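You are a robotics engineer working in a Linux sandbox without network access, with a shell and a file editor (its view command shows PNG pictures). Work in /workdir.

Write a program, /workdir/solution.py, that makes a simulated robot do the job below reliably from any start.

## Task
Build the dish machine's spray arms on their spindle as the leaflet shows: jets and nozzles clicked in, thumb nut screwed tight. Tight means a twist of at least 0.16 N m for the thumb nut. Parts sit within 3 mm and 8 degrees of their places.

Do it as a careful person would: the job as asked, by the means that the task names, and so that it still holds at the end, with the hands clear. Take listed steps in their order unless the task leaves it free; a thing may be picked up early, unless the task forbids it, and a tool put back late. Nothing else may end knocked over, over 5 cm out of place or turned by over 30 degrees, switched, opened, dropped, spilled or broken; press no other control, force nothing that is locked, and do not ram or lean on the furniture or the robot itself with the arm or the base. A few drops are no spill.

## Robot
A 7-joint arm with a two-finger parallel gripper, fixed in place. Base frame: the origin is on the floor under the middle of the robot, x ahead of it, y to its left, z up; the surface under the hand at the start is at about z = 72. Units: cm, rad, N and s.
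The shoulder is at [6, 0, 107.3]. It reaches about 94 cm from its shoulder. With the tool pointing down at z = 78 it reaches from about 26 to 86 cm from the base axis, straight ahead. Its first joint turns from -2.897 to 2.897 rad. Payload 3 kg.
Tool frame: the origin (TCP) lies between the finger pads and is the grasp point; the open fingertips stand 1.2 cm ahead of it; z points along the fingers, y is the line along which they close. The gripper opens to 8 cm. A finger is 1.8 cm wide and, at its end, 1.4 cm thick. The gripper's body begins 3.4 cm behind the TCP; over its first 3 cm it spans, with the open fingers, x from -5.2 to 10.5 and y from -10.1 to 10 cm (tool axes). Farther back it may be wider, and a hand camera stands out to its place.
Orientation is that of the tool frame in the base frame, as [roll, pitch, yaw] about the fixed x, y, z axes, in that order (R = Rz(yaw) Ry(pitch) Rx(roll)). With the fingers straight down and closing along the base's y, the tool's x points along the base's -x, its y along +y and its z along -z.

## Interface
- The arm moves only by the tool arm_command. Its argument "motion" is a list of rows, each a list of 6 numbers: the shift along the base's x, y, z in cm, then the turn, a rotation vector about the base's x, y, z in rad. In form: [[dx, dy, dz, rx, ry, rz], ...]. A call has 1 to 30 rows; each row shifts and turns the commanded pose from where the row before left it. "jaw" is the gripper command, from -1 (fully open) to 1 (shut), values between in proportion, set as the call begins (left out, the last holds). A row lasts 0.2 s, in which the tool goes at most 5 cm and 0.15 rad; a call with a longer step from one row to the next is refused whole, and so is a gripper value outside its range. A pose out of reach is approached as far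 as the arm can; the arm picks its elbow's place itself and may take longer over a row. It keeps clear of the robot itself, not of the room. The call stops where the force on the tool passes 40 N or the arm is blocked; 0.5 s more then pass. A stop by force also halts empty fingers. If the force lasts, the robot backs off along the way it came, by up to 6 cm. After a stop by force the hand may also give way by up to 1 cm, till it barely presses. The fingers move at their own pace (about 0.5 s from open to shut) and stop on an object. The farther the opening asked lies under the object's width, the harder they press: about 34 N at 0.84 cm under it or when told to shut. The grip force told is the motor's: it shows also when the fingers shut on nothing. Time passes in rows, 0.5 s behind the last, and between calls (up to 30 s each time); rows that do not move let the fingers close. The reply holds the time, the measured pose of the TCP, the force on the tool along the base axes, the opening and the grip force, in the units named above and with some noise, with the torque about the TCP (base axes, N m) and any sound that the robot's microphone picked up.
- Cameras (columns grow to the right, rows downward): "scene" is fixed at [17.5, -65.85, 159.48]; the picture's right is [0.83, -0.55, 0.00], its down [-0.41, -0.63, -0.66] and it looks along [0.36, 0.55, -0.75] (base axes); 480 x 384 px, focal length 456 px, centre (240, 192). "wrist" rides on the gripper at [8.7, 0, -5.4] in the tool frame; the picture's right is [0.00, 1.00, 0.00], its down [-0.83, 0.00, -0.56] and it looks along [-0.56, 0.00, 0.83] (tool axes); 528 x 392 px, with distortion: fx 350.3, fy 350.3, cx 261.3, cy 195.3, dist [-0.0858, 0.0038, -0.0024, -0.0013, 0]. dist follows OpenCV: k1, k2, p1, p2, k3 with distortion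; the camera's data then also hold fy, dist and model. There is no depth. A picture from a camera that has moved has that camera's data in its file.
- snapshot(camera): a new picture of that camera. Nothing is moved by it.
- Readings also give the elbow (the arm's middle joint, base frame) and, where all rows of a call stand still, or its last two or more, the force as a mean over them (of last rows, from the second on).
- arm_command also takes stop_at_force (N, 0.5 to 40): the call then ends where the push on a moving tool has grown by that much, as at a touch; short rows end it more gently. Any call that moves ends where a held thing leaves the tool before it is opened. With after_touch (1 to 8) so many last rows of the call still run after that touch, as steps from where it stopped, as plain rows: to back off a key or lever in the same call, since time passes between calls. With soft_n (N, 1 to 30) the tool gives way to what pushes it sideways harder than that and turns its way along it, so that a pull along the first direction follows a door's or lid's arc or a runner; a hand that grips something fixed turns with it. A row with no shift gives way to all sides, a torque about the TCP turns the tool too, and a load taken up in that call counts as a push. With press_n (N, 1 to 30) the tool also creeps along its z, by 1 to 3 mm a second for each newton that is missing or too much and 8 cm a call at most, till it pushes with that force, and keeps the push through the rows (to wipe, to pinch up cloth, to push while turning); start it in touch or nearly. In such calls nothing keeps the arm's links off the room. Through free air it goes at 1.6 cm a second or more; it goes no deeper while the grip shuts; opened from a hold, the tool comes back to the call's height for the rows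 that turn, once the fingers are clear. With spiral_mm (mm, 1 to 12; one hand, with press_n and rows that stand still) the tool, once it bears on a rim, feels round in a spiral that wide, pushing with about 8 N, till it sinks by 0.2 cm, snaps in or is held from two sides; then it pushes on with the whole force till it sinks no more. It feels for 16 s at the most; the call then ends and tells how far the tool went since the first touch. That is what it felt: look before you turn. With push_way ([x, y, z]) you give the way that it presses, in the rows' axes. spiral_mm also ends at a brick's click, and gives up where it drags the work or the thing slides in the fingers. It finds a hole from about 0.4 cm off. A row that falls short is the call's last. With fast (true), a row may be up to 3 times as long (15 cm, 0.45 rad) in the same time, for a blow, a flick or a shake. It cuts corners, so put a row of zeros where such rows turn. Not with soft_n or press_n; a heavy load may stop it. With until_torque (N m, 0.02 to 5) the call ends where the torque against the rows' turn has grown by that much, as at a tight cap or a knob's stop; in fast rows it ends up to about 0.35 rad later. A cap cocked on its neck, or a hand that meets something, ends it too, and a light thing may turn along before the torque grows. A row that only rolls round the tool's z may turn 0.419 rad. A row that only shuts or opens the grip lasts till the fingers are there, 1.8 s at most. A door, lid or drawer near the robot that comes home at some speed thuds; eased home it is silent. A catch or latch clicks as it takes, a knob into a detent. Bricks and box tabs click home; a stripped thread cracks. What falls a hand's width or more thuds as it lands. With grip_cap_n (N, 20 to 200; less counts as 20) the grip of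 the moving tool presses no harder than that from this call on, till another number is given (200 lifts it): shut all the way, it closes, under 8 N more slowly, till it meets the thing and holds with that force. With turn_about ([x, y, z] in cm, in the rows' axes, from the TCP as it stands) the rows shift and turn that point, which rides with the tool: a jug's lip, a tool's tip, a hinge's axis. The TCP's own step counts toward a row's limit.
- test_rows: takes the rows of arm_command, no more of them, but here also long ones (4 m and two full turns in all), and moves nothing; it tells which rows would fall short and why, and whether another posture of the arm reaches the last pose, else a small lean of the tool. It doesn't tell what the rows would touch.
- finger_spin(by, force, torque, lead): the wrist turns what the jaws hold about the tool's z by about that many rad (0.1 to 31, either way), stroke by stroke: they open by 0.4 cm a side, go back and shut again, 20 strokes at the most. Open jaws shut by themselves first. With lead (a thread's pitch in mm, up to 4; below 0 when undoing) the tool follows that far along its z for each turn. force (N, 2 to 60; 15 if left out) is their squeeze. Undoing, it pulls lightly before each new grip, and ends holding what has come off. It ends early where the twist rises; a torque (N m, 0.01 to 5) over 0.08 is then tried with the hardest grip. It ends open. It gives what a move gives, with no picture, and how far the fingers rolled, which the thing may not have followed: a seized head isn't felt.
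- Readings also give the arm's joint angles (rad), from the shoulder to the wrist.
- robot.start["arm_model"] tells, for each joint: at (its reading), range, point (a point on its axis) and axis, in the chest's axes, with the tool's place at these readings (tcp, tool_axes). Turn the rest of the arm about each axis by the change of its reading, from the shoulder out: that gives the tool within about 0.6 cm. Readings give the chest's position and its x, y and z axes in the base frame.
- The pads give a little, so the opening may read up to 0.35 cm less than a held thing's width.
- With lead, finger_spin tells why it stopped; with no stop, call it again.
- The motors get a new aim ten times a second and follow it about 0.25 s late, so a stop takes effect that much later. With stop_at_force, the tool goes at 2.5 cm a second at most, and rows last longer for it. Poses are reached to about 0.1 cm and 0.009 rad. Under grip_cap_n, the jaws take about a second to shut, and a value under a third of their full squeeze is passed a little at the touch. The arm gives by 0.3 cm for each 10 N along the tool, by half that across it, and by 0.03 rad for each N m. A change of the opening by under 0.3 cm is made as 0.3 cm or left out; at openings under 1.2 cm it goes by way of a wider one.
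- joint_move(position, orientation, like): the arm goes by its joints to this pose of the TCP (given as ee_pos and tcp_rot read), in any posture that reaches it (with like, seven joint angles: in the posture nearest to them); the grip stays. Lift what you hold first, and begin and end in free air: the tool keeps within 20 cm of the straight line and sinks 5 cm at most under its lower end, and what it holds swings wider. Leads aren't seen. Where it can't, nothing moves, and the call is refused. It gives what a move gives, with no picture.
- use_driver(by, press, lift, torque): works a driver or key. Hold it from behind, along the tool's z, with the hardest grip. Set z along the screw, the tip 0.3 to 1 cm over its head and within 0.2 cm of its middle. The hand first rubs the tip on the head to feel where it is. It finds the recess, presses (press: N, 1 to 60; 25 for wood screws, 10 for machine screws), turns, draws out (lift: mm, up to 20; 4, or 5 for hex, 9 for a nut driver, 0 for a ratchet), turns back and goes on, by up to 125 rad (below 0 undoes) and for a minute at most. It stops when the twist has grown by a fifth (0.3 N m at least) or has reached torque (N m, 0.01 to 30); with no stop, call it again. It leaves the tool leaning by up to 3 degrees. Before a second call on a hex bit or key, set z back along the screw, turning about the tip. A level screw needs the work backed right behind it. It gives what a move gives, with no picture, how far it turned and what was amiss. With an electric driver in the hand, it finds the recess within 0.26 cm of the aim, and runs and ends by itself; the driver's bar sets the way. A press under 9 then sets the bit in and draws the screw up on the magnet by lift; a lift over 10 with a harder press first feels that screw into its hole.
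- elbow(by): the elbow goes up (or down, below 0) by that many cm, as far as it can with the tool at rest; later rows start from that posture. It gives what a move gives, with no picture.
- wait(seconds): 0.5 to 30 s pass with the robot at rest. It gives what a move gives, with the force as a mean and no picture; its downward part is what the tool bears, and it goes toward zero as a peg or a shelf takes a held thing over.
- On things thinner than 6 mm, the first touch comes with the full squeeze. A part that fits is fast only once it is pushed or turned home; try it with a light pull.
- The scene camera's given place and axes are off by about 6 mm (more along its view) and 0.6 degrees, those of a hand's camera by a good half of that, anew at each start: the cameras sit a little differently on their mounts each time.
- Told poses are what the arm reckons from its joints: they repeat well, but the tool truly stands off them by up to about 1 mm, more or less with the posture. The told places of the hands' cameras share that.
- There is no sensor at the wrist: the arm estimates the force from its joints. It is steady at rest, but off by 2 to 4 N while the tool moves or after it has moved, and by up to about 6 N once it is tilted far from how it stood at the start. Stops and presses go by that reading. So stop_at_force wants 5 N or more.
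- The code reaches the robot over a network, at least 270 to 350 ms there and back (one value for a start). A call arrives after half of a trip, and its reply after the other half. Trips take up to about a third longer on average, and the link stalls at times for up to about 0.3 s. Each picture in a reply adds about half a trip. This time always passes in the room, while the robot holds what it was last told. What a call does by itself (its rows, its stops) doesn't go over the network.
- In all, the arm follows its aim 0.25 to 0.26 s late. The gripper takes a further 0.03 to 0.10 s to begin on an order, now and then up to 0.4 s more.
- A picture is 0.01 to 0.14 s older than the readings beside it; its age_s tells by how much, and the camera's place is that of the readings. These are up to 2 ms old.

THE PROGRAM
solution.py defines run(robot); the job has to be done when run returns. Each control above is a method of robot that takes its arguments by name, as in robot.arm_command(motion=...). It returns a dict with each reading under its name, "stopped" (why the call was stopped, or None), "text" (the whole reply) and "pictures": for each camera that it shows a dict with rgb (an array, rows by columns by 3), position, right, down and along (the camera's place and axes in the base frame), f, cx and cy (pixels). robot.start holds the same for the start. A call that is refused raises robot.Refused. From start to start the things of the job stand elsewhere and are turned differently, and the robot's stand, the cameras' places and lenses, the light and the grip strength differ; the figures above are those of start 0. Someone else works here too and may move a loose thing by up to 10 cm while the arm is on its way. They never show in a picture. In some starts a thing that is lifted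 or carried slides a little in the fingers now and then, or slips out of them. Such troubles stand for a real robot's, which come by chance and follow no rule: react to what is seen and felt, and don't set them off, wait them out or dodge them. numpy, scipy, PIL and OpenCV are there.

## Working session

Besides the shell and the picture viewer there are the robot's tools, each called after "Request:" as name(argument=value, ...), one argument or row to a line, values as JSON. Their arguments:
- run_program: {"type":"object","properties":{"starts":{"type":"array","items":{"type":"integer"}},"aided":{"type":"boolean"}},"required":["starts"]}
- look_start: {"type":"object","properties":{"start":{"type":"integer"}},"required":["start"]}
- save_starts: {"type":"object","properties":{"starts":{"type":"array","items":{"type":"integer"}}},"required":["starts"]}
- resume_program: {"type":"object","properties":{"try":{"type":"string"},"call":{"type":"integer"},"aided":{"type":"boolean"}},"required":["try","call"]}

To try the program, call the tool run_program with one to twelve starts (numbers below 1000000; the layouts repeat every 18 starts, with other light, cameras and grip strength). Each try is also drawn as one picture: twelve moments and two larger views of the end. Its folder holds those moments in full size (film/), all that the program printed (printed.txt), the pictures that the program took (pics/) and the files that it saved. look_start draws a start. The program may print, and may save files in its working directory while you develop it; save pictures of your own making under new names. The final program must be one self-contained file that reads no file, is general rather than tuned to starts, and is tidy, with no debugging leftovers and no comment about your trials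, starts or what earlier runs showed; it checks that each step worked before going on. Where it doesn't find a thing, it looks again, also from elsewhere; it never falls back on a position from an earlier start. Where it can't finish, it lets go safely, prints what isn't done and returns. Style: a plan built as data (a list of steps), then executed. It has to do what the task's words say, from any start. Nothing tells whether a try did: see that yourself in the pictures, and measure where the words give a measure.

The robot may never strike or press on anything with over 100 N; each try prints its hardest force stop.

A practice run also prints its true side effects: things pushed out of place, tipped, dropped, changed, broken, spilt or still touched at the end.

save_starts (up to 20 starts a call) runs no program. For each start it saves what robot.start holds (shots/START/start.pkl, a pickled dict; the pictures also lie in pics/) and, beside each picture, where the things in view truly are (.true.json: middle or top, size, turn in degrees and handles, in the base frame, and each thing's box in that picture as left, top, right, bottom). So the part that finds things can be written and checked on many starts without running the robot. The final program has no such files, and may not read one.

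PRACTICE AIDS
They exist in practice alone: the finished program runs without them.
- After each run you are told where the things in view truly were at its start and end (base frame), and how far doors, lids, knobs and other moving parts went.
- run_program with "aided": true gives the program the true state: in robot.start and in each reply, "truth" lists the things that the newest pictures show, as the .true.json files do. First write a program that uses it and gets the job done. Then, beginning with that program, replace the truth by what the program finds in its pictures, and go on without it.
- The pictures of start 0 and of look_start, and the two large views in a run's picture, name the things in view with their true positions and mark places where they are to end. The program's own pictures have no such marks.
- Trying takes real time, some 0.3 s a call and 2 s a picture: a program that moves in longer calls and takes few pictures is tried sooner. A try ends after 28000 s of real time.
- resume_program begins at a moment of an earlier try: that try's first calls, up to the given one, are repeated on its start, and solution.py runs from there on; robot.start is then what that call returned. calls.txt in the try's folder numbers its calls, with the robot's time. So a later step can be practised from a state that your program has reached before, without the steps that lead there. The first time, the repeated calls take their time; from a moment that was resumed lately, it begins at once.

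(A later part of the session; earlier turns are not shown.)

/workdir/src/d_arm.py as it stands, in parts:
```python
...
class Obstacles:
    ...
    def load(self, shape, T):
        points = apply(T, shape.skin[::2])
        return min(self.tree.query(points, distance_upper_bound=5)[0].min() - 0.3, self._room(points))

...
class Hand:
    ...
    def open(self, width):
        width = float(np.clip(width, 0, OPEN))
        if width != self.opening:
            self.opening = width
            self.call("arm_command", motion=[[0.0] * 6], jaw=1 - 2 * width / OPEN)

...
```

```bash
cd /workdir && cat src/b_vision.py
```

```text
# ------------------------------------------------------------------ vision

MOUNT = pose((8.655, 0, -5.32), np.c_[Y, np.cross(unit((-0.562, 0, 0.827)), Y), unit((-0.562, 0, 0.827))])

# One finger in the tool frame, with y counted from the face of its pad.
FINGER = [((-0.9, 0, -0.58), (0.9, 1.45, 1.15)),
          ((-0.95, 0.75, -1.5), (0.95, 2.3, -0.58)),
          ((-1.05, 1.2, -3.4), (1.05, 2.75, -1.5))]
PAD_EDGES = [((0.88, 0.925, -0.4), (0.88, 0.92, 0.85), Y),
             ((0.5, 0.77, -0.6), (-0.7, 0.77, -0.6), Y),
             ((0.82, 0.3, 1.0), (0.82, 0.75, 1.01), Z),
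             ((-0.88, 0.2, -0.54), (-0.88, 0.6, -0.55), -X)]

# Hue and least saturation in the plane of log(red / green) and log(blue / green).
PAINTS = {"red": (-4 * DEG, 0.4), "orange": (-54 * DEG, 0.42), "brass": (-74 * DEG, 0.3),
          "green": (-136 * DEG, 0.35), "blue": (135 * DEG, 0.42)}


def ramp(values, start, end):
    return np.clip((values - start) / (end - start), 0, 1).astype("f4")


def finger_boxes(gap):
    boxes = np.array(FINGER) + Y * gap / 2
    return np.concatenate([boxes, np.sort(boxes * (1, -1, 1), axis=1)])


def corners_of(boxes):
    picks = np.array(list(itertools.product((0, 1), repeat=3)))
    return boxes[:, picks, np.arange(3)]


def lookup(image, pixels):
    flat = pixels.astype("f4").reshape(-1, pixels.shape[-2], 2)
    values = cv2.remap(image, flat[..., 0], flat[..., 1], cv2.INTER_LINEAR, borderMode=cv2.BORDER_REPLICATE)
    return values.reshape(pixels.shape[:-1] + image.shape[2:])


def blot(image, pixels, margin=0):
    hull = cv2.convexHull(pixels.round().astype("i4"))
    cv2.fillConvexPoly(image, hull, 0)
    cv2.polylines(image, [hull], True, 0, 2 * margin + 1)


class Eye:
    """What is learnt about the wrist camera: where it sits, and how it shows white and the table."""

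    def __init__(self):
        self.mount = MOUNT
        self.white = np.zeros(2)
        self.table = np.array([-0.2, 0.13])


class View:
    """One picture of the wrist camera."""

    def __init__(self, picture, gap, eye):
        self.eye, self.gap = eye, gap
        left, _, right = np.linalg.svd(np.c_[picture["right"], picture["down"], picture["along"]])
        self.tool = pose(picture["position"], left @ right) @ inv(MOUNT)
        self.focus = np.array([picture["f"], picture.get("fy", picture["f"])])
        self.centre = np.array([picture["cx"], picture["cy"]])
        self.dist = picture.get("dist", np.zeros(5))
        self.size = np.array(picture["rgb"].shape[1::-1])
        smooth = cv2.GaussianBlur(picture["rgb"].astype("f4"), (0, 0), 0.7)
        self.tones = 16 * np.sqrt(smooth + 4)
        logs = np.log(smooth + 8)
        self.chroma, self.light = logs[..., [0, 2]] - logs[..., 1:2], logs.max(-1)
        self.free = np.ones(self.light.shape, "f4")
        self.layers = {}

    @property
    def camera(self):
        return self.tool @ self.eye.mount

    def pixels(self, points):
        """Where points given in the camera's frame fall in the picture."""
        xy = np.clip(points[..., :2] / np.maximum(points[..., 2:], 0.1), -1.3, 1.3)
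        x, y = xy[..., 0], xy[..., 1]
        k1, k2, p1, p2, k3 = self.dist
        r2 = x * x + y * y
        gain = 1 + r2 * (k1 + r2 * (k2 + r2 * k3))
        return self.centre + self.focus * np.stack([x * gain + 2 * p1 * x * y + p2 * (r2 + 2 * x * x),
                                                    y * gain + 2 * p2 * x * y + p1 * (r2 + 2 * y * y)], -1)

    def project(self, points):
        return self.pixels(apply(inv(self.camera), points))

    def frames(self, pixels, margin=3):
        inside = ((pixels > margin) & (pixels < self.size - 1 - margin)).all(-1)
        return inside & (lookup(self.free, pixels) > 0.5) if len(pixels) else inside

    def behind_fingers(self, points, margin=0.06):
        """Whether a finger stands between the camera and points given in the camera's frame."""
        origin, rays = self.eye.mount[:3, 3], points @ self.eye.mount[:3, :3].T
        boxes = finger_boxes(self.gap) + np.array([[-margin], [margin]])
        cuts = (boxes - origin) / (rays[:, None, None] + 1e-9)
        enter, leave = cuts.min(2).max(-1), cuts.max(2).min(-1)
        return ((enter < leave) & (enter < 1)).any(1)

    def shows(self, points, margin=3):
        local = apply(inv(self.camera), np.atleast_2d(points))
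        return self.frames(self.pixels(local), margin) & ~self.behind_fingers(local)

    def layer(self, name):
        """How much each pixel looks like the named colour, from 0 to 1."""
        if name not in self.layers:
            self.layers[name] = self._paint(name)
        return self.layers[name]

    def _paint(self, name):
        if name == "clear":
            clear = np.ones(self.light.shape, "u1")
            for box in corners_of(finger_boxes(self.gap)):
                blot(clear, self.project(apply(self.tool, box)))
            return cv2.erode(clear, np.ones((7, 7)), borderValue=0).astype("f4")
        if name == "black":
            usual = np.median(self.light[self.layer("clear") > 0])
            return ramp(usual - self.light, 0.45, 0.85) * (1 - self.layer("blue"))
        if name == "hole":
            filled = cv2.morphologyEx(self.light, cv2.MORPH_CLOSE, np.ones((17, 17)))
            return ramp(filled - self.light, 0.1, 0.5)
        chroma = self.chroma - self.eye.white
        if name in PAINTS:
            hue, least = PAINTS[name]
            along, across = chroma @ level(hue)[:2], chroma @ level(hue + math.pi / 2)[:2]
            return ramp(along, least - 0.09, least + 0.09) * ramp(abs(np.arctan2(across, along)), 0.55, 0.3)
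        table = self.eye.table
        along, across = chroma @ table / (table @ table), abs(chroma @ unit((-table[1], table[0])))
        if name == "table":
            return ramp(along, 0.35, 0.65) * ramp(along, 2.2, 1.7) * ramp(across, 0.2, 0.1)
        return ramp(along, 0.65, 0.35) * ramp(norm(chroma, axis=-1), 0.4, 0.25)

    def without(self, things):
        """The same picture with some things blotted out."""
        view = copy.copy(self)
        view.free = self.free.copy()
        for thing in things:
            for lump in (lump for solid in thing.shape.solids for lump in solid.lumps):
                points = apply(inv(self.camera) @ thing.at, lump)
                if (points[:, 2] > 1).any():
                    blot(view.free, self.pixels(points[points[:, 2] > 1]), 3)
        return view

    def contour(self, shape, T):
        """A shape's visible edges: their points, pixels, normals in the picture, and which are outline."""
        rows, outline = shape.edges(inv(T)[:3, 3])
        points = apply(T, rows[:, 0])
        pixels = self.pixels(points)
        way, out = [self.pixels(points + 0.02 * rows[:, k] @ T[:3, :3].T) - pixels for k in (1, 2)]
        normals = unit(way[:, ::-1] * (1, -1))
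        normals *= np.where((normals * out).sum(1) < 0, -1, 1)[:, None]
        keep = self.frames(pixels) & (shape.on_fingers | ~self.behind_fingers(points))
        return rows[keep, 0], pixels[keep], normals[keep], outline[keep]

    def search(self, pixels, normals, reach, colour=None):
        """The likeliest edge along each normal: its offset in pixels and its contrast.

        With a colour, only an edge where that colour ends counts.
        """
        steps = np.arange(-reach - 1.5, reach + 1.6, 0.5)
        line = pixels[:, None] + normals[:, None] * steps[:, None]
        beside = normals[:, None, ::-1] * (0.8, -0.8)
        image = self.layer(colour) if colour else self.tones
        profile = sum(lookup(image, line + k * beside) for k in (-1, 0, 1)) / 3
        drop = profile[:, :-2] - profile[:, 2:]
        slope = 60 * np.maximum(drop, 0) if colour else norm(drop, axis=2)
        before, here, after = slope[:, :-2], slope[:, 1:-1], slope[:, 2:]
        merit = (here >= before) * (here > after) * np.sqrt(here) * np.exp(-1.2 * (steps[2:-2] / reach) ** 2)
        best = np.arange(len(pixels)), merit.argmax(1)
        fine = 0.25 * (before - after)[best] / np.minimum((before + after - 2 * here)[best], -1e-6)
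        return steps[2:-2][best[1]] + np.clip(fine, -0.3, 0.3), here[best] * (merit[best] > 0)


def adjust(sights, slack, passes, colour=None):
    """Finds the numbers x that lay shapes on their edges in the pictures.

    A sight is (view, shape, place), where place(x) is the shape's pose before the camera.
    slack tells how far each number may be from 0. A pass is (reach in cm, by colour or not).
    """
    slack = np.asarray(slack, float)
    x = np.zeros(len(slack))
    for reach, by_colour in passes:
        ties = []
        for view, shape, place in sights:
            T = place(x)
            points, pixels, normals, outline = view.contour(shape, T)
            if by_colour:
                points, pixels, normals = points[outline], pixels[outline], normals[outline]
            if len(points) > 3:
                span = max(1.5, round(reach * view.focus[0] / norm(apply(T, shape.middle))))
                offsets, contrast = view.search(pixels, normals, span, colour if by_colour else None)
                ties.append((view, place, points, normals, (pixels * normals).sum(1) + offsets,
                             np.c_[ramp(contrast, 3, 14), np.full(len(points), 0.25 * span + 0.1)]))
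        if not ties:
            break

        def misses(numbers):
            return np.concatenate([(view.pixels(apply(place(numbers), points)) * normals).sum(1) - wanted
                                   for view, place, points, normals, wanted, _ in ties])
        trust, scale = np.concatenate([tie[-1] for tie in ties]).T
        miss = misses(x)
        slopes = np.array([misses(x + 1e-4 * e) - miss for e in np.eye(len(x))]).T / 1e-4
        step = np.zeros(len(x))
        for _ in range(4):
            weights = trust / (1 + ((miss + slopes @ step) / scale) ** 2) / (1 + scale) ** 2
            step = -np.linalg.solve(slopes.T * weights @ slopes + np.diag(slack ** -2),
                                    slopes.T * weights @ miss + x / slack ** 2)
        x = x + step
    return x


def edge_score(views, shape, T):
    """The share of a shape's edges that the pictures show, from 0 to 1."""
    found = []
    for view in views:
        _, pixels, normals, _ = view.contour(shape, inv(view.camera) @ T)
        if len(pixels) > 3:
            offsets, contrast = view.search(pixels, normals, 2)
            found.extend(ramp(contrast, 3, 10) * np.exp(-(offsets / 1.3) ** 2))
    return sum(found) / (len(found) + 5)


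def paint_score(views, shape, T, colour):
    """How well a shape's silhouette and the patch of its colour cover each other, from 0 to 1."""
    ticks = np.linspace(-1.15, 1.15, 28) * shape.reach
    grid = np.stack(np.meshgrid(ticks, ticks), -1).reshape(-1, 2)
    grid, both, either = grid[norm(grid, axis=1) < ticks[-1]], 0, 1
    for view in views:
        local = inv(view.camera) @ T
        middle = apply(local, shape.middle)
        sideways = unit(np.cross(middle, Y))
        points = middle + grid @ np.array([sideways, unit(np.cross(middle, sideways))])
        pixels = view.pixels(points)
        seen = view.frames(pixels) & ~view.behind_fingers(points)
        inside = shape.holds(apply(inv(local), points[:, None] + unit(points)[:, None] * ticks[2:-2, None])).any(1)
        paint = lookup(view.layer(colour), pixels)
        both, either = both + (inside * paint)[seen].sum(), either + np.maximum(inside, paint)[seen].sum()
    return both / either


def bore_score(views, T):
    """How clearly the nut shows a dark hole in a plain face, from 0 to 1."""
    scores, around = [], np.array([level(k * math.pi / 8) for k in range(16)])
    for view in views:
        facing = unit(apply(inv(T), view.camera[:3, 3]))[2]
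        if abs(facing) > 0.4:
            hole, face = [lookup(view.light, view.project(apply(T, radius * around + Z * height)))
                          for radius, height in ([(0.2, 1.6), (1.1, 1.6)] if facing > 0 else [(0.2, 0), (1.35, 0.4)])]
            scores.append(ramp(np.median(face) - hole.mean(), 0.05, 0.3) * ramp(face.std(), 0.25, 0.1))
    return sum(scores) / (len(scores) + 0.3)


def agreement(views, shape, T, colour):
    """How well the pictures bear out a shape at a pose, from 0 to 1."""
    edges = edge_score(views, shape, T)
    if shape is NUT:
        return 0.75 * edges + 0.25 * bore_score(views, T)
    return edges if colour == "grey" else (edges + paint_score(views, shape, T, colour)) / 2


ROUGH = [(0.9, True), (0.6, True), (0.35, True)]
FINE = [(0.25, False), (0.15, False), (0.08, False), (0.06, False)]


def fit(views, shape, T, slack, passes, colour=None):
    """The pose near T that suits the pictures; slack is for a shift and a turn in base axes."""
    pivot = apply(T, shape.middle)
    sights = [(view, shape, lambda x, back=inv(view.camera): back @ nudged(T, x, pivot)) for view in views]
    return nudged(T, adjust(sights, slack, passes, colour), pivot)


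def fit_held(view, shape, hold):
    """How a part lies between the pads, as (score, pose in the tool): as it did before, unless it clearly slid.

    One picture tells little about depth, so the part is taken to slide along the fingers or across the line of sight.
    """
    pivot = apply(hold, Z * np.mean(shape.band))
    slide = Z if abs(hold[2, 2]) > 0.7 else unit(np.cross(pivot - view.eye.mount[:3, 3], -Y))
    axes = np.c_[np.cross(Y, slide), Y, slide]

    def refined(start, shift, turn, passes):
        def moved(x):
            return nudged(start, np.r_[axes @ x[:3], x[3:]], pivot)
        slack = [0.03, 0.02, shift, 0.01, turn, 0.1 if shape.sockets else 0.01]
        found = moved(adjust([(view, shape, lambda x: inv(view.eye.mount) @ moved(x))], slack, passes))
        return edge_score([view], shape, view.tool @ found), found
    kept = refined(hold, 0.08, 0.03, FINE)
    slid = max((refined(nudged(hold, np.r_[slide * shift, Y * turn], pivot), 0.3, 0.2, [(0.35, False)] + FINE)
                for shift in (0, 0.4, -0.4, 0.8) for turn in (0, 0.25, -0.25)), key=lambda found: found[0])
    return slid if slid[0] > kept[0] + 0.12 else kept


def pad_shape():
    rows = [(start + s * (end - start), unit(end - start), out)
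            for edge in np.array(PAD_EDGES) for side in (1, -1)
            for start, end, out in [(edge + np.outer((1, 1, 0), Y * OPEN / 2)) * (1, side, 1)]
            for s in np.linspace(0, 1, int(3 + 8 * norm(end - start)))]
    return Shape(Mark(rows), on_fingers=True)


PADS = pad_shape()


def calibrate(eye, views):
    """Finds the camera's true place on the hand, and its colours, from pictures with open fingers."""
    ticks = np.arange(-1.0, 1.01, 0.07)
    shifts = np.stack(np.meshgrid(ticks, ticks, np.arange(-1.3, 1.31, 0.13)), -1).reshape(-1, 1, 3)
    rows, light = PADS.solids[0].rims[::2], np.mean([view.light for view in views], 0)
    inner, outer = [lookup(light, views[0].pixels(apply(inv(MOUNT), rows[:, 0] + k * rows[:, 2]) - shifts))
                    for k in (-0.08, 0.08)]
    rough = MOUNT @ pose(shifts[np.clip(outer - inner, -0.6, 0.6).mean(1).argmax(), 0])
    sights = [(view, PADS, lambda x: inv(nudged(rough, x, np.zeros(3)))) for view in views[:4]]
    eye.mount = nudged(rough, adjust(sights, [0.3] * 3 + [0.003] * 3, FINE[1:]), np.zeros(3))
    clear = views[0].layer("clear") > 0
    fingers = cv2.erode((~clear).astype("u1"), np.ones((19, 19)), borderValue=0) > 0
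    eye.white = np.median([view.chroma[fingers] for view in views], (0, 1))
    ground = np.concatenate([view.chroma[clear][::20] for view in views]) - eye.white
    eye.table = np.median(ground[norm(ground, axis=1) > 0.13], 0)


def true_up(eye, views, things):
    """Refines the camera's turn on its mount, and large things that lie on the table, together."""
    start = eye.mount

    def placed(k, x):
        return nudged(things[k].at, np.r_[x[7 + 3 * k:9 + 3 * k], x[6], 0, 0, x[9 + 3 * k]])
    sights = [(view, PADS, lambda x: inv(nudged(start, x, np.zeros(3)))) for view in views[:4]]
    sights += [(view, thing.shape, lambda x, k=k, view=view:
                inv(view.tool @ nudged(start, x, np.zeros(3))) @ placed(k, x))
               for k, thing in enumerate(things) for view in views if view.shows(thing.middle)[0]]
    x = adjust(sights, [0.1] * 3 + [0.003] * 3 + [0.08] + [0.5, 0.5, 0.05] * len(things), FINE[:3])
    eye.mount = nudged(start, x, np.zeros(3))
    for k, thing in enumerate(things):
        thing.at = placed(k, x)
```

```bash
cd /workdir && cat tmp/hk2.py; cat tmp/dv.py; cat tmp/dev_tail.py; cat tmp/build.py; cat tmp/lg.sh; cat tmp/tr.py
```

```text
def _st(self):
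    self.hand.look(); p=self.hand.measured[:3,3]
    n=min([x for x in _S.truth if x['name']=='rinse nozzle'],key=lambda x:norm(p-x['centre']))
    a=[x for x in _S.truth if x['name']=='rinse arm'][0]
    y=a['yaw']*DEG; v=np.array(n['centre'])-a['centre']
    self.tan=v@level(y+math.pi/2); self.nt=n['tilt']
    self.deep=83.67-n['centre'][2]-a['tilt']*DEG*(abs(v@level(y))-1.4)
    return f"z{n['centre'][2]} t{n['tilt']} a{a['tilt']} y{a['yaw']:.0f} r{abs(v@level(y)):.2f} tan{self.tan:.2f} in{self.deep:.2f} F{self.hand.reply['contact_force'][2]}"
def _t(self,tag): _log('TRUTH',tag,_st(self))
def plug(self,kind,reach):
    hand, world = self.hand, self.world
    arm = world.one(HOSTS[kind])
    held=self.fetch(kind); part=held.part; stem=-part.shape.low[2]
    tool=self.over_socket(arm,reach); sink=TIPPING*abs(reach)
    hand.heard=''
    for f in (13,17):
        hand.feel(shifted(tool,-Z*(stem+sink+1.2)),f,.1); _t(self,f'feel{f} D={(tool-hand.measured)[2,3]-sink:.2f}')
        if abs(self.tan)>.2: break
    if abs(self.tan)>.2 or self.deep<.25 or self.nt>8:
        hand.line(shifted(hand.aim,Z*(tool[2,3]+1-hand.aim[2,3])),.15); self.misses+=4
        raise Hitch('miss')
    up=nudged(hand.measured,np.r_[0,0,0,-arm.at[:3,1]*math.copysign(TIPPING,reach)],apply(arm.at,X*math.copysign(1.4,reach)))
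    hand.line(up,.1); _t(self,'level')
    hand.open(hand.gap+.45); _t(self,'loose')
    hand.open(hand.gap+.8); _t(self,'open')
    self.held=None
    hand.line(shifted(hand.aim,Z*2.5),.5); _t(self,'up')
    part.at, part.host, part.fitted = arm.at @ pose((reach, 0, arm.shape.seat+.4)), arm, True
    hand.open(0)
    def plan():
        top=mouth(arm,reach)@pose(Z*(part.shape.high[2]+.4+1.15))
        tools=[top@pose(axes=hand_axes(h,0)) for h in ROUND[::2]]
        ob=self.planner.obstacles(part)
        f=self.planner.best(tools,np.zeros(len(tools)),lambda i:self.planner.crowding(ob,tools[i],0,(0,2,5),-.3),24)
        return tools[f[1]]
    if 'snap' not in hand.heard and self.nt<30:
        self.move(shifted(plan(),Z*3)); world.follow_arms([hand.look()])
        t=plan(); hand.line(shifted(t,Z*.5)); hand.aim=hand.measured; _t(self,'over')
        for f in (8,14,20,26,34):
            hand.feel(shifted(t,-Z*3.2),f,.13); _t(self,f'push{f} {hand.heard}')
            if 'snap' in hand.heard: break
        hand.creep(shifted(t,Z*3)); _t(self,'end')
    part.at=arm.at @ pose((reach, 0, arm.shape.seat))
Job.plug=plug; _wrap(Job,'plug')
PLAN=PLAN[:15]; TRIES=4
import sys,glob,pickle,time,os
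sys.path.insert(0,'/workdir/tmp')
from sheet import sheet
for _f in sorted(glob.glob('/workdir/src/[a-z]_*.py')): exec(compile(open(_f).read(),_f,'exec'))
np.set_printoptions(suppress=True,linewidth=200,precision=3)
RUNS=sorted(glob.glob('/workdir/runs/00[89]_*'))
def load(f,eye):
    d=pickle.load(open(f,'rb')); v=View(d['pic'],8. if d['gap']>7.8 else d['gap'],eye); v.d=d; v.rgb=d['pic']['rgb']; return v
def overlay(v,items,centre=None,half=60,s=4,gamma=1,dots=True):
    if centre is None: centre=v.project(apply(items[0][1],items[0][0].middle))
    hw=np.array([half,half] if np.isscalar(half) else half)
    M=np.array([[s,0,s*(hw[0]-centre[0])],[0,s,s*(hw[1]-centre[1])]],float)
    im=cv2.warpAffine(np.ascontiguousarray(v.rgb[:,:,::-1]),M,(int(2*hw[0]*s),int(2*hw[1]*s)),flags=cv2.INTER_CUBIC)
    im=(255*(im/255.)**gamma).astype('u1')
    for sh,T in items:
        _,px,n,o=v.contour(sh,inv(v.camera)@T)
        for p,oo in zip(px@M[:,:2].T+M[:,2],o):
            if dots: cv2.circle(im,(int(p[0]*4),int(p[1]*4)),4,(0,255,255) if oo else (255,0,255),-1,cv2.LINE_AA,2)
    return im
NAME={'arm bearing':'bearing','arm spacer':'spacer','thrust washer':'washer','rinse nozzle':'nozzle','thumb nut':'nut','nozzle rack':'rack','jet rack':'rack','spray arm leaflet':'leaflet'}
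def truth_poses(t):
    k=NAME.get(t['name'],t['name']); sh=KINDS[k][0]; c=np.array(t['centre'],float); yaw=t['yaw']*DEG; tilt=t['tilt']*DEG
    if k=='rack': return k,[pose((c[0],c[1],72),spin(Z*yaw))]
    if k=='leaflet': return k,[pose(c,spin(Z*yaw))]
    Rs=[spin(Z*yaw)] if t['tilt']==0 else [tipped(yaw+j*np.pi/2,tilt) for j in range(4)]
    return k,[pose(c-R@sh.middle,R) for R in Rs]
def world(i):
    eye=Eye(); eye.mount,eye.white,eye.table,th,bare=pickle.load(open(f'/workdir/tmp/w{i}.pkl','rb'))
    w=World(); w.things=[Thing(*t) for t in th]; w.bare=bare; w.rim=cv2.convexHull(bare.astype('f4'))
    return w,[load(f'{RUNS[i]}/s{j}.pkl',eye) for j in range(6)],pickle.load(open(RUNS[i]+'/truth.pk','rb'))
def _revive(o,memo):
    if id(o) in memo: return memo[id(o)]
    if isinstance(o,dict) and '__cls' in o:
        x=memo[id(o)]=object.__new__(globals()[o['__cls']]); x.__dict__.update({k:_revive(v,memo) for k,v in o.items() if k!='__cls'}); return x
    if isinstance(o,dict): return {k:_revive(v,memo) for k,v in o.items()}
    if isinstance(o,list): return [_revive(v,memo) for v in o]
    if isinstance(o,tuple): return tuple(_revive(v,memo) for v in o)
    return o
def rdir(n): return glob.glob(f'/workdir/runs/{n}*')[0]
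def ck(run,n):
    """latest checkpoint at or before call n -> (state, eye)"""
    f=[f for f in sorted(glob.glob(rdir(run)+'/ck*.pkl')) if int(f[-7:-4])<=n][-1]
    i,st,eye,aim,op=_revive(pickle.load(open(f,'rb')),{}); return st,eye
def vw(run,n,eye=None): return load(f'{rdir(run)}/v{n:03d}.pkl',eye or ck(run,n)[1])


# ===== dev tail =====
import re, sys as _sys, pickle as _pk, time as _time, traceback as _tb
np.set_printoptions(suppress=True, linewidth=220, precision=2)
_NAME={'arm bearing':'bearing','arm spacer':'spacer','thrust washer':'washer','rinse nozzle':'nozzle','thumb nut':'nut','nozzle rack':'rack','jet rack':'rack','spray arm leaflet':'leaflet'}
class _S: gap=8; depth=0; n=0; truth=None; job=None; out=None
def _log(*a): print('  '*_S.depth+' '.join(str(x) for x in a))
def _tr(thing,at=None):
    c=[t for t in (_S.truth or []) if _NAME.get(t['name'],t['name'])==thing.kind]
    m=thing.middle if at is None else apply(at,thing.shape.middle)
    s=f'{thing.kind}@{m} tilt={tilt_of(thing.at if at is None else at)/DEG:.0f} s={thing.score:.2f}'
    if thing.shape.sockets: s+=f' yaw={bearing((thing.at if at is None else at)[:3,0])/DEG:.1f}'
    if not c: return s
    t=min(c,key=lambda t:norm(m-t['centre']))
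    return s+f" | err={m-t['centre']} ttilt={t['tilt']} tyaw={t['yaw']}"
class _Proxy:
    def __init__(s,r): s._r=r; s.start=r.start; s.Refused=r.Refused
    def __getattr__(s,name):
        def f(**k):
            _S.n+=1
            r=getattr(s._r,name)(**k)
            extra=[l[:230] for l in r['text'].split('\n') if not l.startswith(('time','ee_pos','tcp_rot','contact','moment','finger_gap','grasp_f','joint','elbow:','chest','mean force','truth'))]
            if name=='snapshot':
                _S.truth=r.get('truth')
                if SAVE: _pk.dump(dict(pic=r['pictures']['wrist'],gap=_S.gap,truth=_S.truth),open(f'v{_S.n:03d}.pkl','wb'))
                _log(f'#{_S.n} snapshot')
            else:
                _S.gap=r['finger_gap']
                kk={a:(len(b) if a=='motion' else np.round(b,2)) for a,b in k.items()}
                _log(f"#{_S.n} {name[:6]} {kk} t={r['time']} p={r['ee_pos']} F={r['contact_force']} gap={r['finger_gap']}",(f"M={r['moment']}" if name=='finger_spin' else ''),(r['stopped'] or '')[:200].split(': the force on the tool changed')[0],[e for e in extra if not e.startswith('stopped')] or '')
            return r
        return f
def _wrap(cls,name,after=None):
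    f=getattr(cls,name)
    def g(self,*a,**k):
        t=_time.process_time()
        if cls is Job and name not in ('plan_grip','look_at_hold','sits','over_mouth'): _log('>',name,*[_tr(x) if isinstance(x,Thing) else x for x in a if not isinstance(x,(np.ndarray,list))])
        if cls is Job: _S.depth+=1
        try:
            r=f(self,*a,**k)
            if after: _log('=',name,after(self,r,*a),f'({_time.process_time()-t:.1f}s)')
            return r
        except Hitch as h:
            if cls is Job: _log('!! HITCH',name,h)
            raise
        finally:
            if cls is Job: _S.depth-=1
    setattr(cls,name,g); g.__name__=name
def _hold(h): return f'o={h[:3,3]} pitch={hand_pitch(h)/DEG:.1f} y={h[1,2]:.2f}'
def _tool(T): return 'None' if T is None else f'{T[:3,3]} head={bearing(np.cross(T[:3,1],Z))/DEG:.0f} pitch={math.atan2(-T[2,0],-T[2,2])/DEG:.0f}'
def _last(s,r,*a): return '; '.join(_tr(t) for t in s.world.fitted() if t.kind==(a[0] if a else 'nut'))
_wrap(Job,'survey',lambda s,r:'\n'.join(_tr(t) for t in s.world.things))
_wrap(Job,'measure_spindle',lambda s,r:f'{s.axis} heading {s.heading/DEG:.1f} leaflet {bearing(s.world.one("leaflet").at[:3,1])/DEG:.1f}')
for _n in ('make_room','take','lay','study','turn','cross_arms','recover','uncover','set_arms'): _wrap(Job,_n)
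_wrap(Job,'sits',lambda s,r,p,v:f'{r} '+_tr(p))
_wrap(Job,'over_mouth',lambda s,r,*a:f'{r} {np.array(s.aside)}')
_wrap(Job,'over_socket',lambda s,r,*a:_tool(r)+f' ERR {(s.hand.measured-r)[:3,3]} rel={wrap(bearing(r[:3,2])-bearing(s.axis-r[:3,3]))/DEG:.0f}')
_wrap(Job,'over_tip',lambda s,r,*a:_tool(r)+f' ERR {(s.hand.measured-r)[:3,3]}')
for _n in ('thread','plug','screw'): _wrap(Job,_n)
_wrap(Job,'_read',lambda s,r,*a:s.world.missing())
_wrap(Job,'look_at_hold',lambda s,r:_hold(s.held.hold)+' '+_tr(s.held.part,r[1].at))
_wrap(World,'recognise',lambda s,r,t,v:f'{r} '+_tr(t))
_wrap(World,'follow_arms',lambda s,r,*a:'; '.join(re.sub(r'@.*?tilt=\d+','',_tr(t),1) for t in s.arms()))
_wrap(Job,'plan_grip',lambda s,r,*a:r and f'{_tool(r.tool)} {_hold(r.hold)} c={r.cost:.1f} w={r.width} op={r.opening:.1f}')
_wrap(Planner,'spot',lambda s,r,*a:_tool(r))
_wrap(Planner,'working_arms',lambda s,r:[round(bearing(t.at[:3,0])/DEG) for t in r])
DEV_HOOK
PLAN=[(n,getattr(Job,f.__name__),*a) for n,f,*a in PLAN]
def _checkpoint(i,f):
    def g(job,*a):
        _S.job=job
        st={k:v for k,v in job.__dict__.items() if k not in('hand','planner')}
        class P(_pk.Pickler):
            def reducer_override(s,o):
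                if type(o).__name__ in('Thing','World','Grip','Eye'): return (dict,(),None,None,iter([('__cls',type(o).__name__)]+list(o.__dict__.items())))
                return NotImplemented
        P(open(f'ck{_S.n:03d}.pkl','wb')).dump((i,st,job.hand.eye,job.hand.aim,job.hand.opening))
        _log(f'===== step {i} {PLAN[i][0]} after call {_S.n} cpu={_time.process_time():.0f}')
        return f(job,*a)
    return g
PLAN=[(n,_checkpoint(i,f),*a) for i,(n,f,*a) in enumerate(PLAN)]
def _revive(o,memo):
    if id(o) in memo: return memo[id(o)]
    if isinstance(o,dict) and '__cls' in o:
        x=memo[id(o)]=object.__new__(globals()[o['__cls']]); x.__dict__.update({k:_revive(v,memo) for k,v in o.items() if k!='__cls'}); return x
    if isinstance(o,dict): return {k:_revive(v,memo) for k,v in o.items()}
    if isinstance(o,list): return [_revive(v,memo) for v in o]
    if isinstance(o,tuple): return tuple(_revive(v,memo) for v in o)
    return o
_run=run
def run(robot):
    global PLAN
    out=_sys.stdout; _sys.stdout=open('log.txt','w',buffering=1); _S.depth=0; _S.n=0
    try:
        if RESUME:
            import base64
            i,st,eye,aim,op=_revive(_pk.loads(base64.b64decode(RESUME)),{})
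            def init(self,robot):
                self.__dict__.update(st); self.hand=Hand(robot); self.hand.eye=eye; self.hand.aim=aim; self.hand.opening=op; self.planner=Planner(self.hand,self.world)
            Job.__init__=init; _S.n=RESUME_N
            full=PLAN; PLAN=[(n,(lambda *a:None) if k<i else f,*a) for k,(n,f,*a) in enumerate(full)]
        _run(_Proxy(robot))
    except Exception:
        print('CRASH',_tb.format_exc())
    _sys.stdout.close(); _sys.stdout=out
    L=open('log.txt').read().split('\n')
    print('\n'.join([l[:110] for l in L if any(l.startswith(p[0]+':') for p in PLAN)][:8]+[l[:200] for l in L[-(8 if any(l.startswith('CRASH') for l in L) else 2):]]))
"""usage: build.py [final] | [dev] [save] [resume RUN NNN] [call N] [hook file]"""
import sys,glob,base64,re
a=sys.argv[1:]
s=''.join(open(f).read() for f in sorted(glob.glob('/workdir/src/[a-z]_*.py')))
if 'final' not in a:
    r=None;n=0
    if 'resume' in a:
        d=glob.glob('/workdir/runs/'+a[a.index('resume')+1]+'*')[0]; n=int(a[a.index('resume')+2]); r=f'{d}/ck{n:03d}.pkl'
        if 'call' in a: n=int(a[a.index('call')+1])
        else: n=max(int(l.split()[0]) for l in open(d+'/calls.txt') if l.split()[0].isdigit() and int(l.split()[0])<=n and 'snapshot' not in l)
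        print('try',d.split('/')[-1],'call',n)
    s+=f"\nSAVE={'save' in a}\nRESUME={base64.b64encode(open(r,'rb').read()) if r else None!r}\nRESUME_N={n}\n"
    s+=open('/workdir/tmp/dev_tail.py').read().replace('DEV_HOOK',open(a[a.index('hook')+1]).read() if 'hook' in a else '')
compile(s,'solution.py','exec')
open('/workdir/solution.py','w').write(s); print(len(s.split('\n')),'lines')
#!/bin/bash
# lg.sh run from to : compact log view
sed -n "${2:-1},${3:-\$}p" /workdir/runs/$1*/log.txt | grep -v '> plan_grip\|> look_at_hold\|snapshot\|'"'jaw'"'.*NOPE' | sed -e 's/^ *//' -e "s/arm_co //" -e "s/'//g" -e 's/motion: /m/' -e 's/stop_at_force: /saf/' -e 's/the force on the tool changed.*of\b//' -e 's/: the force on the tool changed[^[]*//' -e 's/  */ /g' -e 's/ t=[0-9.]*//' | cut -c1-${W:-200}
import pickle,sys,glob,re,numpy as np
np.set_printoptions(suppress=True,precision=2,linewidth=200)
d=glob.glob('runs/'+sys.argv[1]+'*')[0]
L=open(d+'/log.txt').read().split('\n')
for i,l in enumerate(L):
    m=re.search(r"#(\d+) arm_co.*stop_at_force': np.int64\((13|20|28)\).*p=(\[.*?\]) F=(\[.*?\])",l)
    if not m: continue
    n=int(m[1]); 
    if n<int(sys.argv[2]): continue
    try: t=pickle.load(open(f'{d}/v{n+1:03d}.pkl','rb'))['truth']
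    except Exception: print(n,m[2],m[3],m[4],'snap' if 'snap' in l else ''); continue
    p=np.array(eval(m[3])); kind='nozzle' if p[2]>81.5 else 'jet'
    c=[x for x in t if kind in x['name'] and 'rack' not in x['name']]
    x=min(c,key=lambda x:np.linalg.norm(p-x['centre']))
    a=[x for x in t if x['name']==('rinse arm' if kind=='nozzle' else 'wash arm')]
    s=''
    if a:
        a=a[0]; y=np.radians(a['yaw']); v=np.array(x['centre'])-a['centre']; s=f"rad {v[0]*np.cos(y)+v[1]*np.sin(y):.2f} tan {-v[0]*np.sin(y)+v[1]*np.cos(y):.2f} armtilt {a['tilt']}"
    print(n,m[2],m[3],m[4],x['centre'],x['tilt'],s)
print({k:v for k,v in x.items()})
```

```bash
cd /workdir; ls runs; ls tmp/*.png | head -50
```

```text
002_start0
004_start0
005_start0
006_start0
007_start0
008_start108
008_start109
008_start110
008_start111
008_start112
008_start113
008_start114
008_start115
008_start116
008_start117
008_start118
008_start119
009_start120
009_start121
009_start122
009_start123
009_start124
009_start125
010_start0
011_start3
012_start3
013_start3
014_start3
015_start3
016_start3
017_start21
017_start26
017_start32
018_start26
019_start26
020_start26
021_start26
022_start26
023_start26
tmp/a.png
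tmp/b.png
```

```bash
cd /workdir && export OMP_NUM_THREADS=1 && python -c "
import pickle,cv2,numpy as np
d=pickle.load(open('runs/008_start108/l.pkl','rb'))
im=d['pic']['rgb'][:,:,::-1]
cv2.imwrite('tmp/a.png',cv2.resize(im,None,fx=2,fy=2,interpolation=cv2.INTER_CUBIC))
"
```

```text
(no output)
```

View /workdir/tmp/a.png

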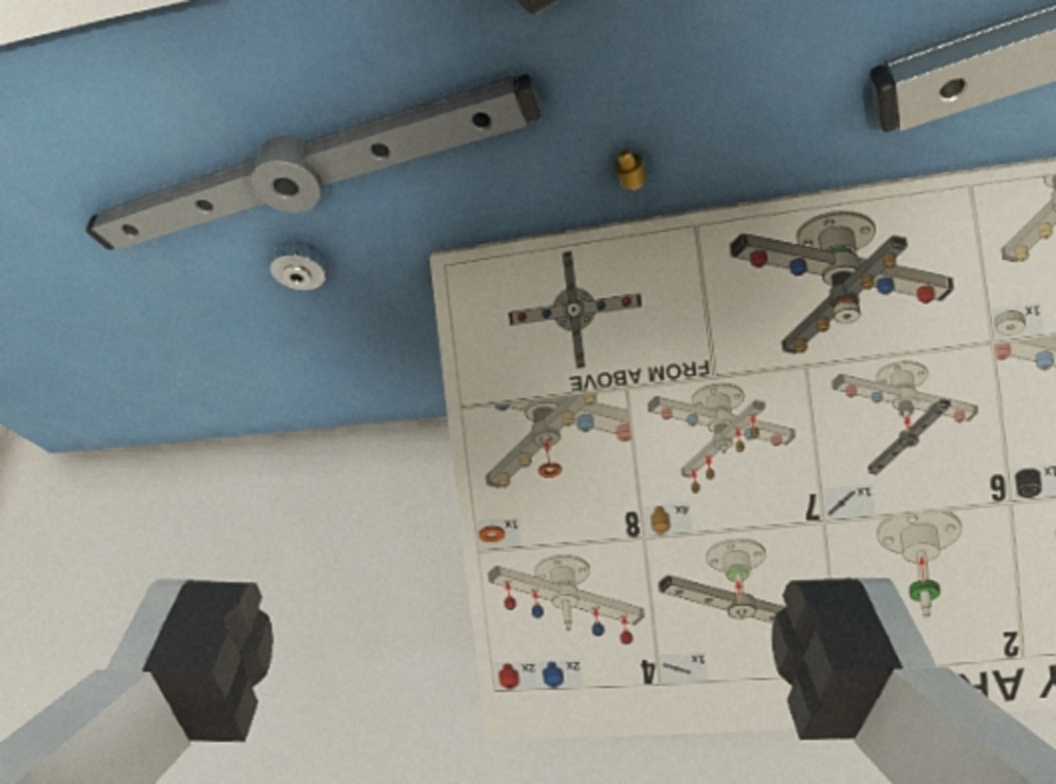

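```bash
cd /workdir && grep -h "TRUTH" runs/023_start26/log.txt | sed 's/^ *//' | cut -c1-110 | tail -75
```

```text
TRUTH feel13 D=-0.14 z83.2 t4 a4 y-135 r5.59 tan-0.07 in0.18 F3.1
TRUTH feel17 D=0.67 z82.8 t10 a4 y-135 r5.52 tan0.14 in0.58 F3.3
TRUTH feel13 D=0.13 z83.0 t4 a4 y-134 r5.59 tan0.03 in0.38 F1.0
TRUTH feel17 D=0.36 z83.0 t5 a4 y-133 r5.52 tan0.05 in0.38 F3.3
TRUTH level z83.3 t3 a1 y-132 r5.59 tan0.08 in0.30 F-1.9
TRUTH loose z83.4 t8 a0 y-132 r5.37 tan0.14 in0.27 F-0.3
TRUTH open z83.4 t8 a0 y-132 r5.37 tan0.14 in0.27 F-0.4
TRUTH up z83.4 t8 a0 y-132 r5.37 tan0.14 in0.27 F0.4
TRUTH over z83.4 t8 a0 y-132 r5.37 tan0.14 in0.27 F0.7
TRUTH push8  z83.1 t11 a4 y-131 r5.37 tan0.23 in0.29 F2.7
TRUTH push14  z83.0 t13 a4 y-131 r5.45 tan0.17 in0.39 F3.4
TRUTH push20  z83.0 t16 a4 y-131 r5.51 tan0.24 in0.38 F4.0
TRUTH push26  z83.0 t17 a4 y-131 r5.58 tan0.32 in0.38 F5.5
TRUTH push34  z82.9 t19 a5 y-132 r5.65 tan0.30 in0.40 F9.6
TRUTH end z83.3 t16 a0 y-131 r5.50 tan0.38 in0.37 F0.8
TRUTH feel13 D=0.23 z82.4 t5 a5 y-131 r10.91 tan0.05 in0.44 F5.7
TRUTH feel17 D=0.76 z82.1 t6 a5 y-131 r10.90 tan0.20 in0.74 F5.5
TRUTH level z82.8 t8 a1 y-131 r10.90 tan0.20 in0.70 F0.8
TRUTH loose z82.3 t7 a4 y-131 r10.90 tan0.20 in0.71 F-0.2
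TRUTH open z82.3 t7 a4 y-131 r10.90 tan0.20 in0.71 F-0.2
TRUTH up z82.3 t7 a4 y-131 r10.90 tan0.20 in0.71 F-0.5
TRUTH feel13 D=-0.05 z82.9 t4 a5 y-135 r10.96 tan0.78 in-0.06 F7.6
TRUTH feel13 D=0.05 z82.7 t5 a5 y-135 r11.10 tan-0.07 in0.12 F6.5
TRUTH feel17 D=0.81 z82.4 t4 a5 y-135 r10.89 tan-0.14 in0.44 F10.6
TRUTH level z83.1 t8 a1 y-135 r10.82 tan-0.07 in0.41 F3.3
TRUTH loose z83.3 t10 a1 y-135 r10.82 tan-0.07 in0.21 F3.6
TRUTH open z83.4 t10 a0 y-135 r10.82 tan-0.21 in0.27 F3.4
TRUTH up z83.4 t10 a0 y-135 r10.82 tan-0.21 in0.27 F2.2
TRUTH over z83.4 t10 a0 y-135 r10.82 tan-0.21 in0.27 F1.1
TRUTH push8 heard: thud z82.7 t10 a4 y-135 r10.75 tan-0.00 in0.32 F1.4
TRUTH push14 heard: thud z82.5 t10 a5 y-134 r10.82 tan-0.12 in0.35 F7.3
TRUTH push20 heard: thud z82.5 t12 a5 y-133 r10.75 tan-0.09 in0.35 F7.4
TRUTH push26 heard: thud z82.5 t13 a5 y-133 r10.76 tan0.05 in0.35 F9.0
TRUTH push34 heard: thud z82.6 t86 a4 y-131 r9.49 tan-0.10 in0.51 F2.8
TRUTH end z83.2 t90 a0 y-132 r9.42 tan0.00 in0.47 F0.3
```

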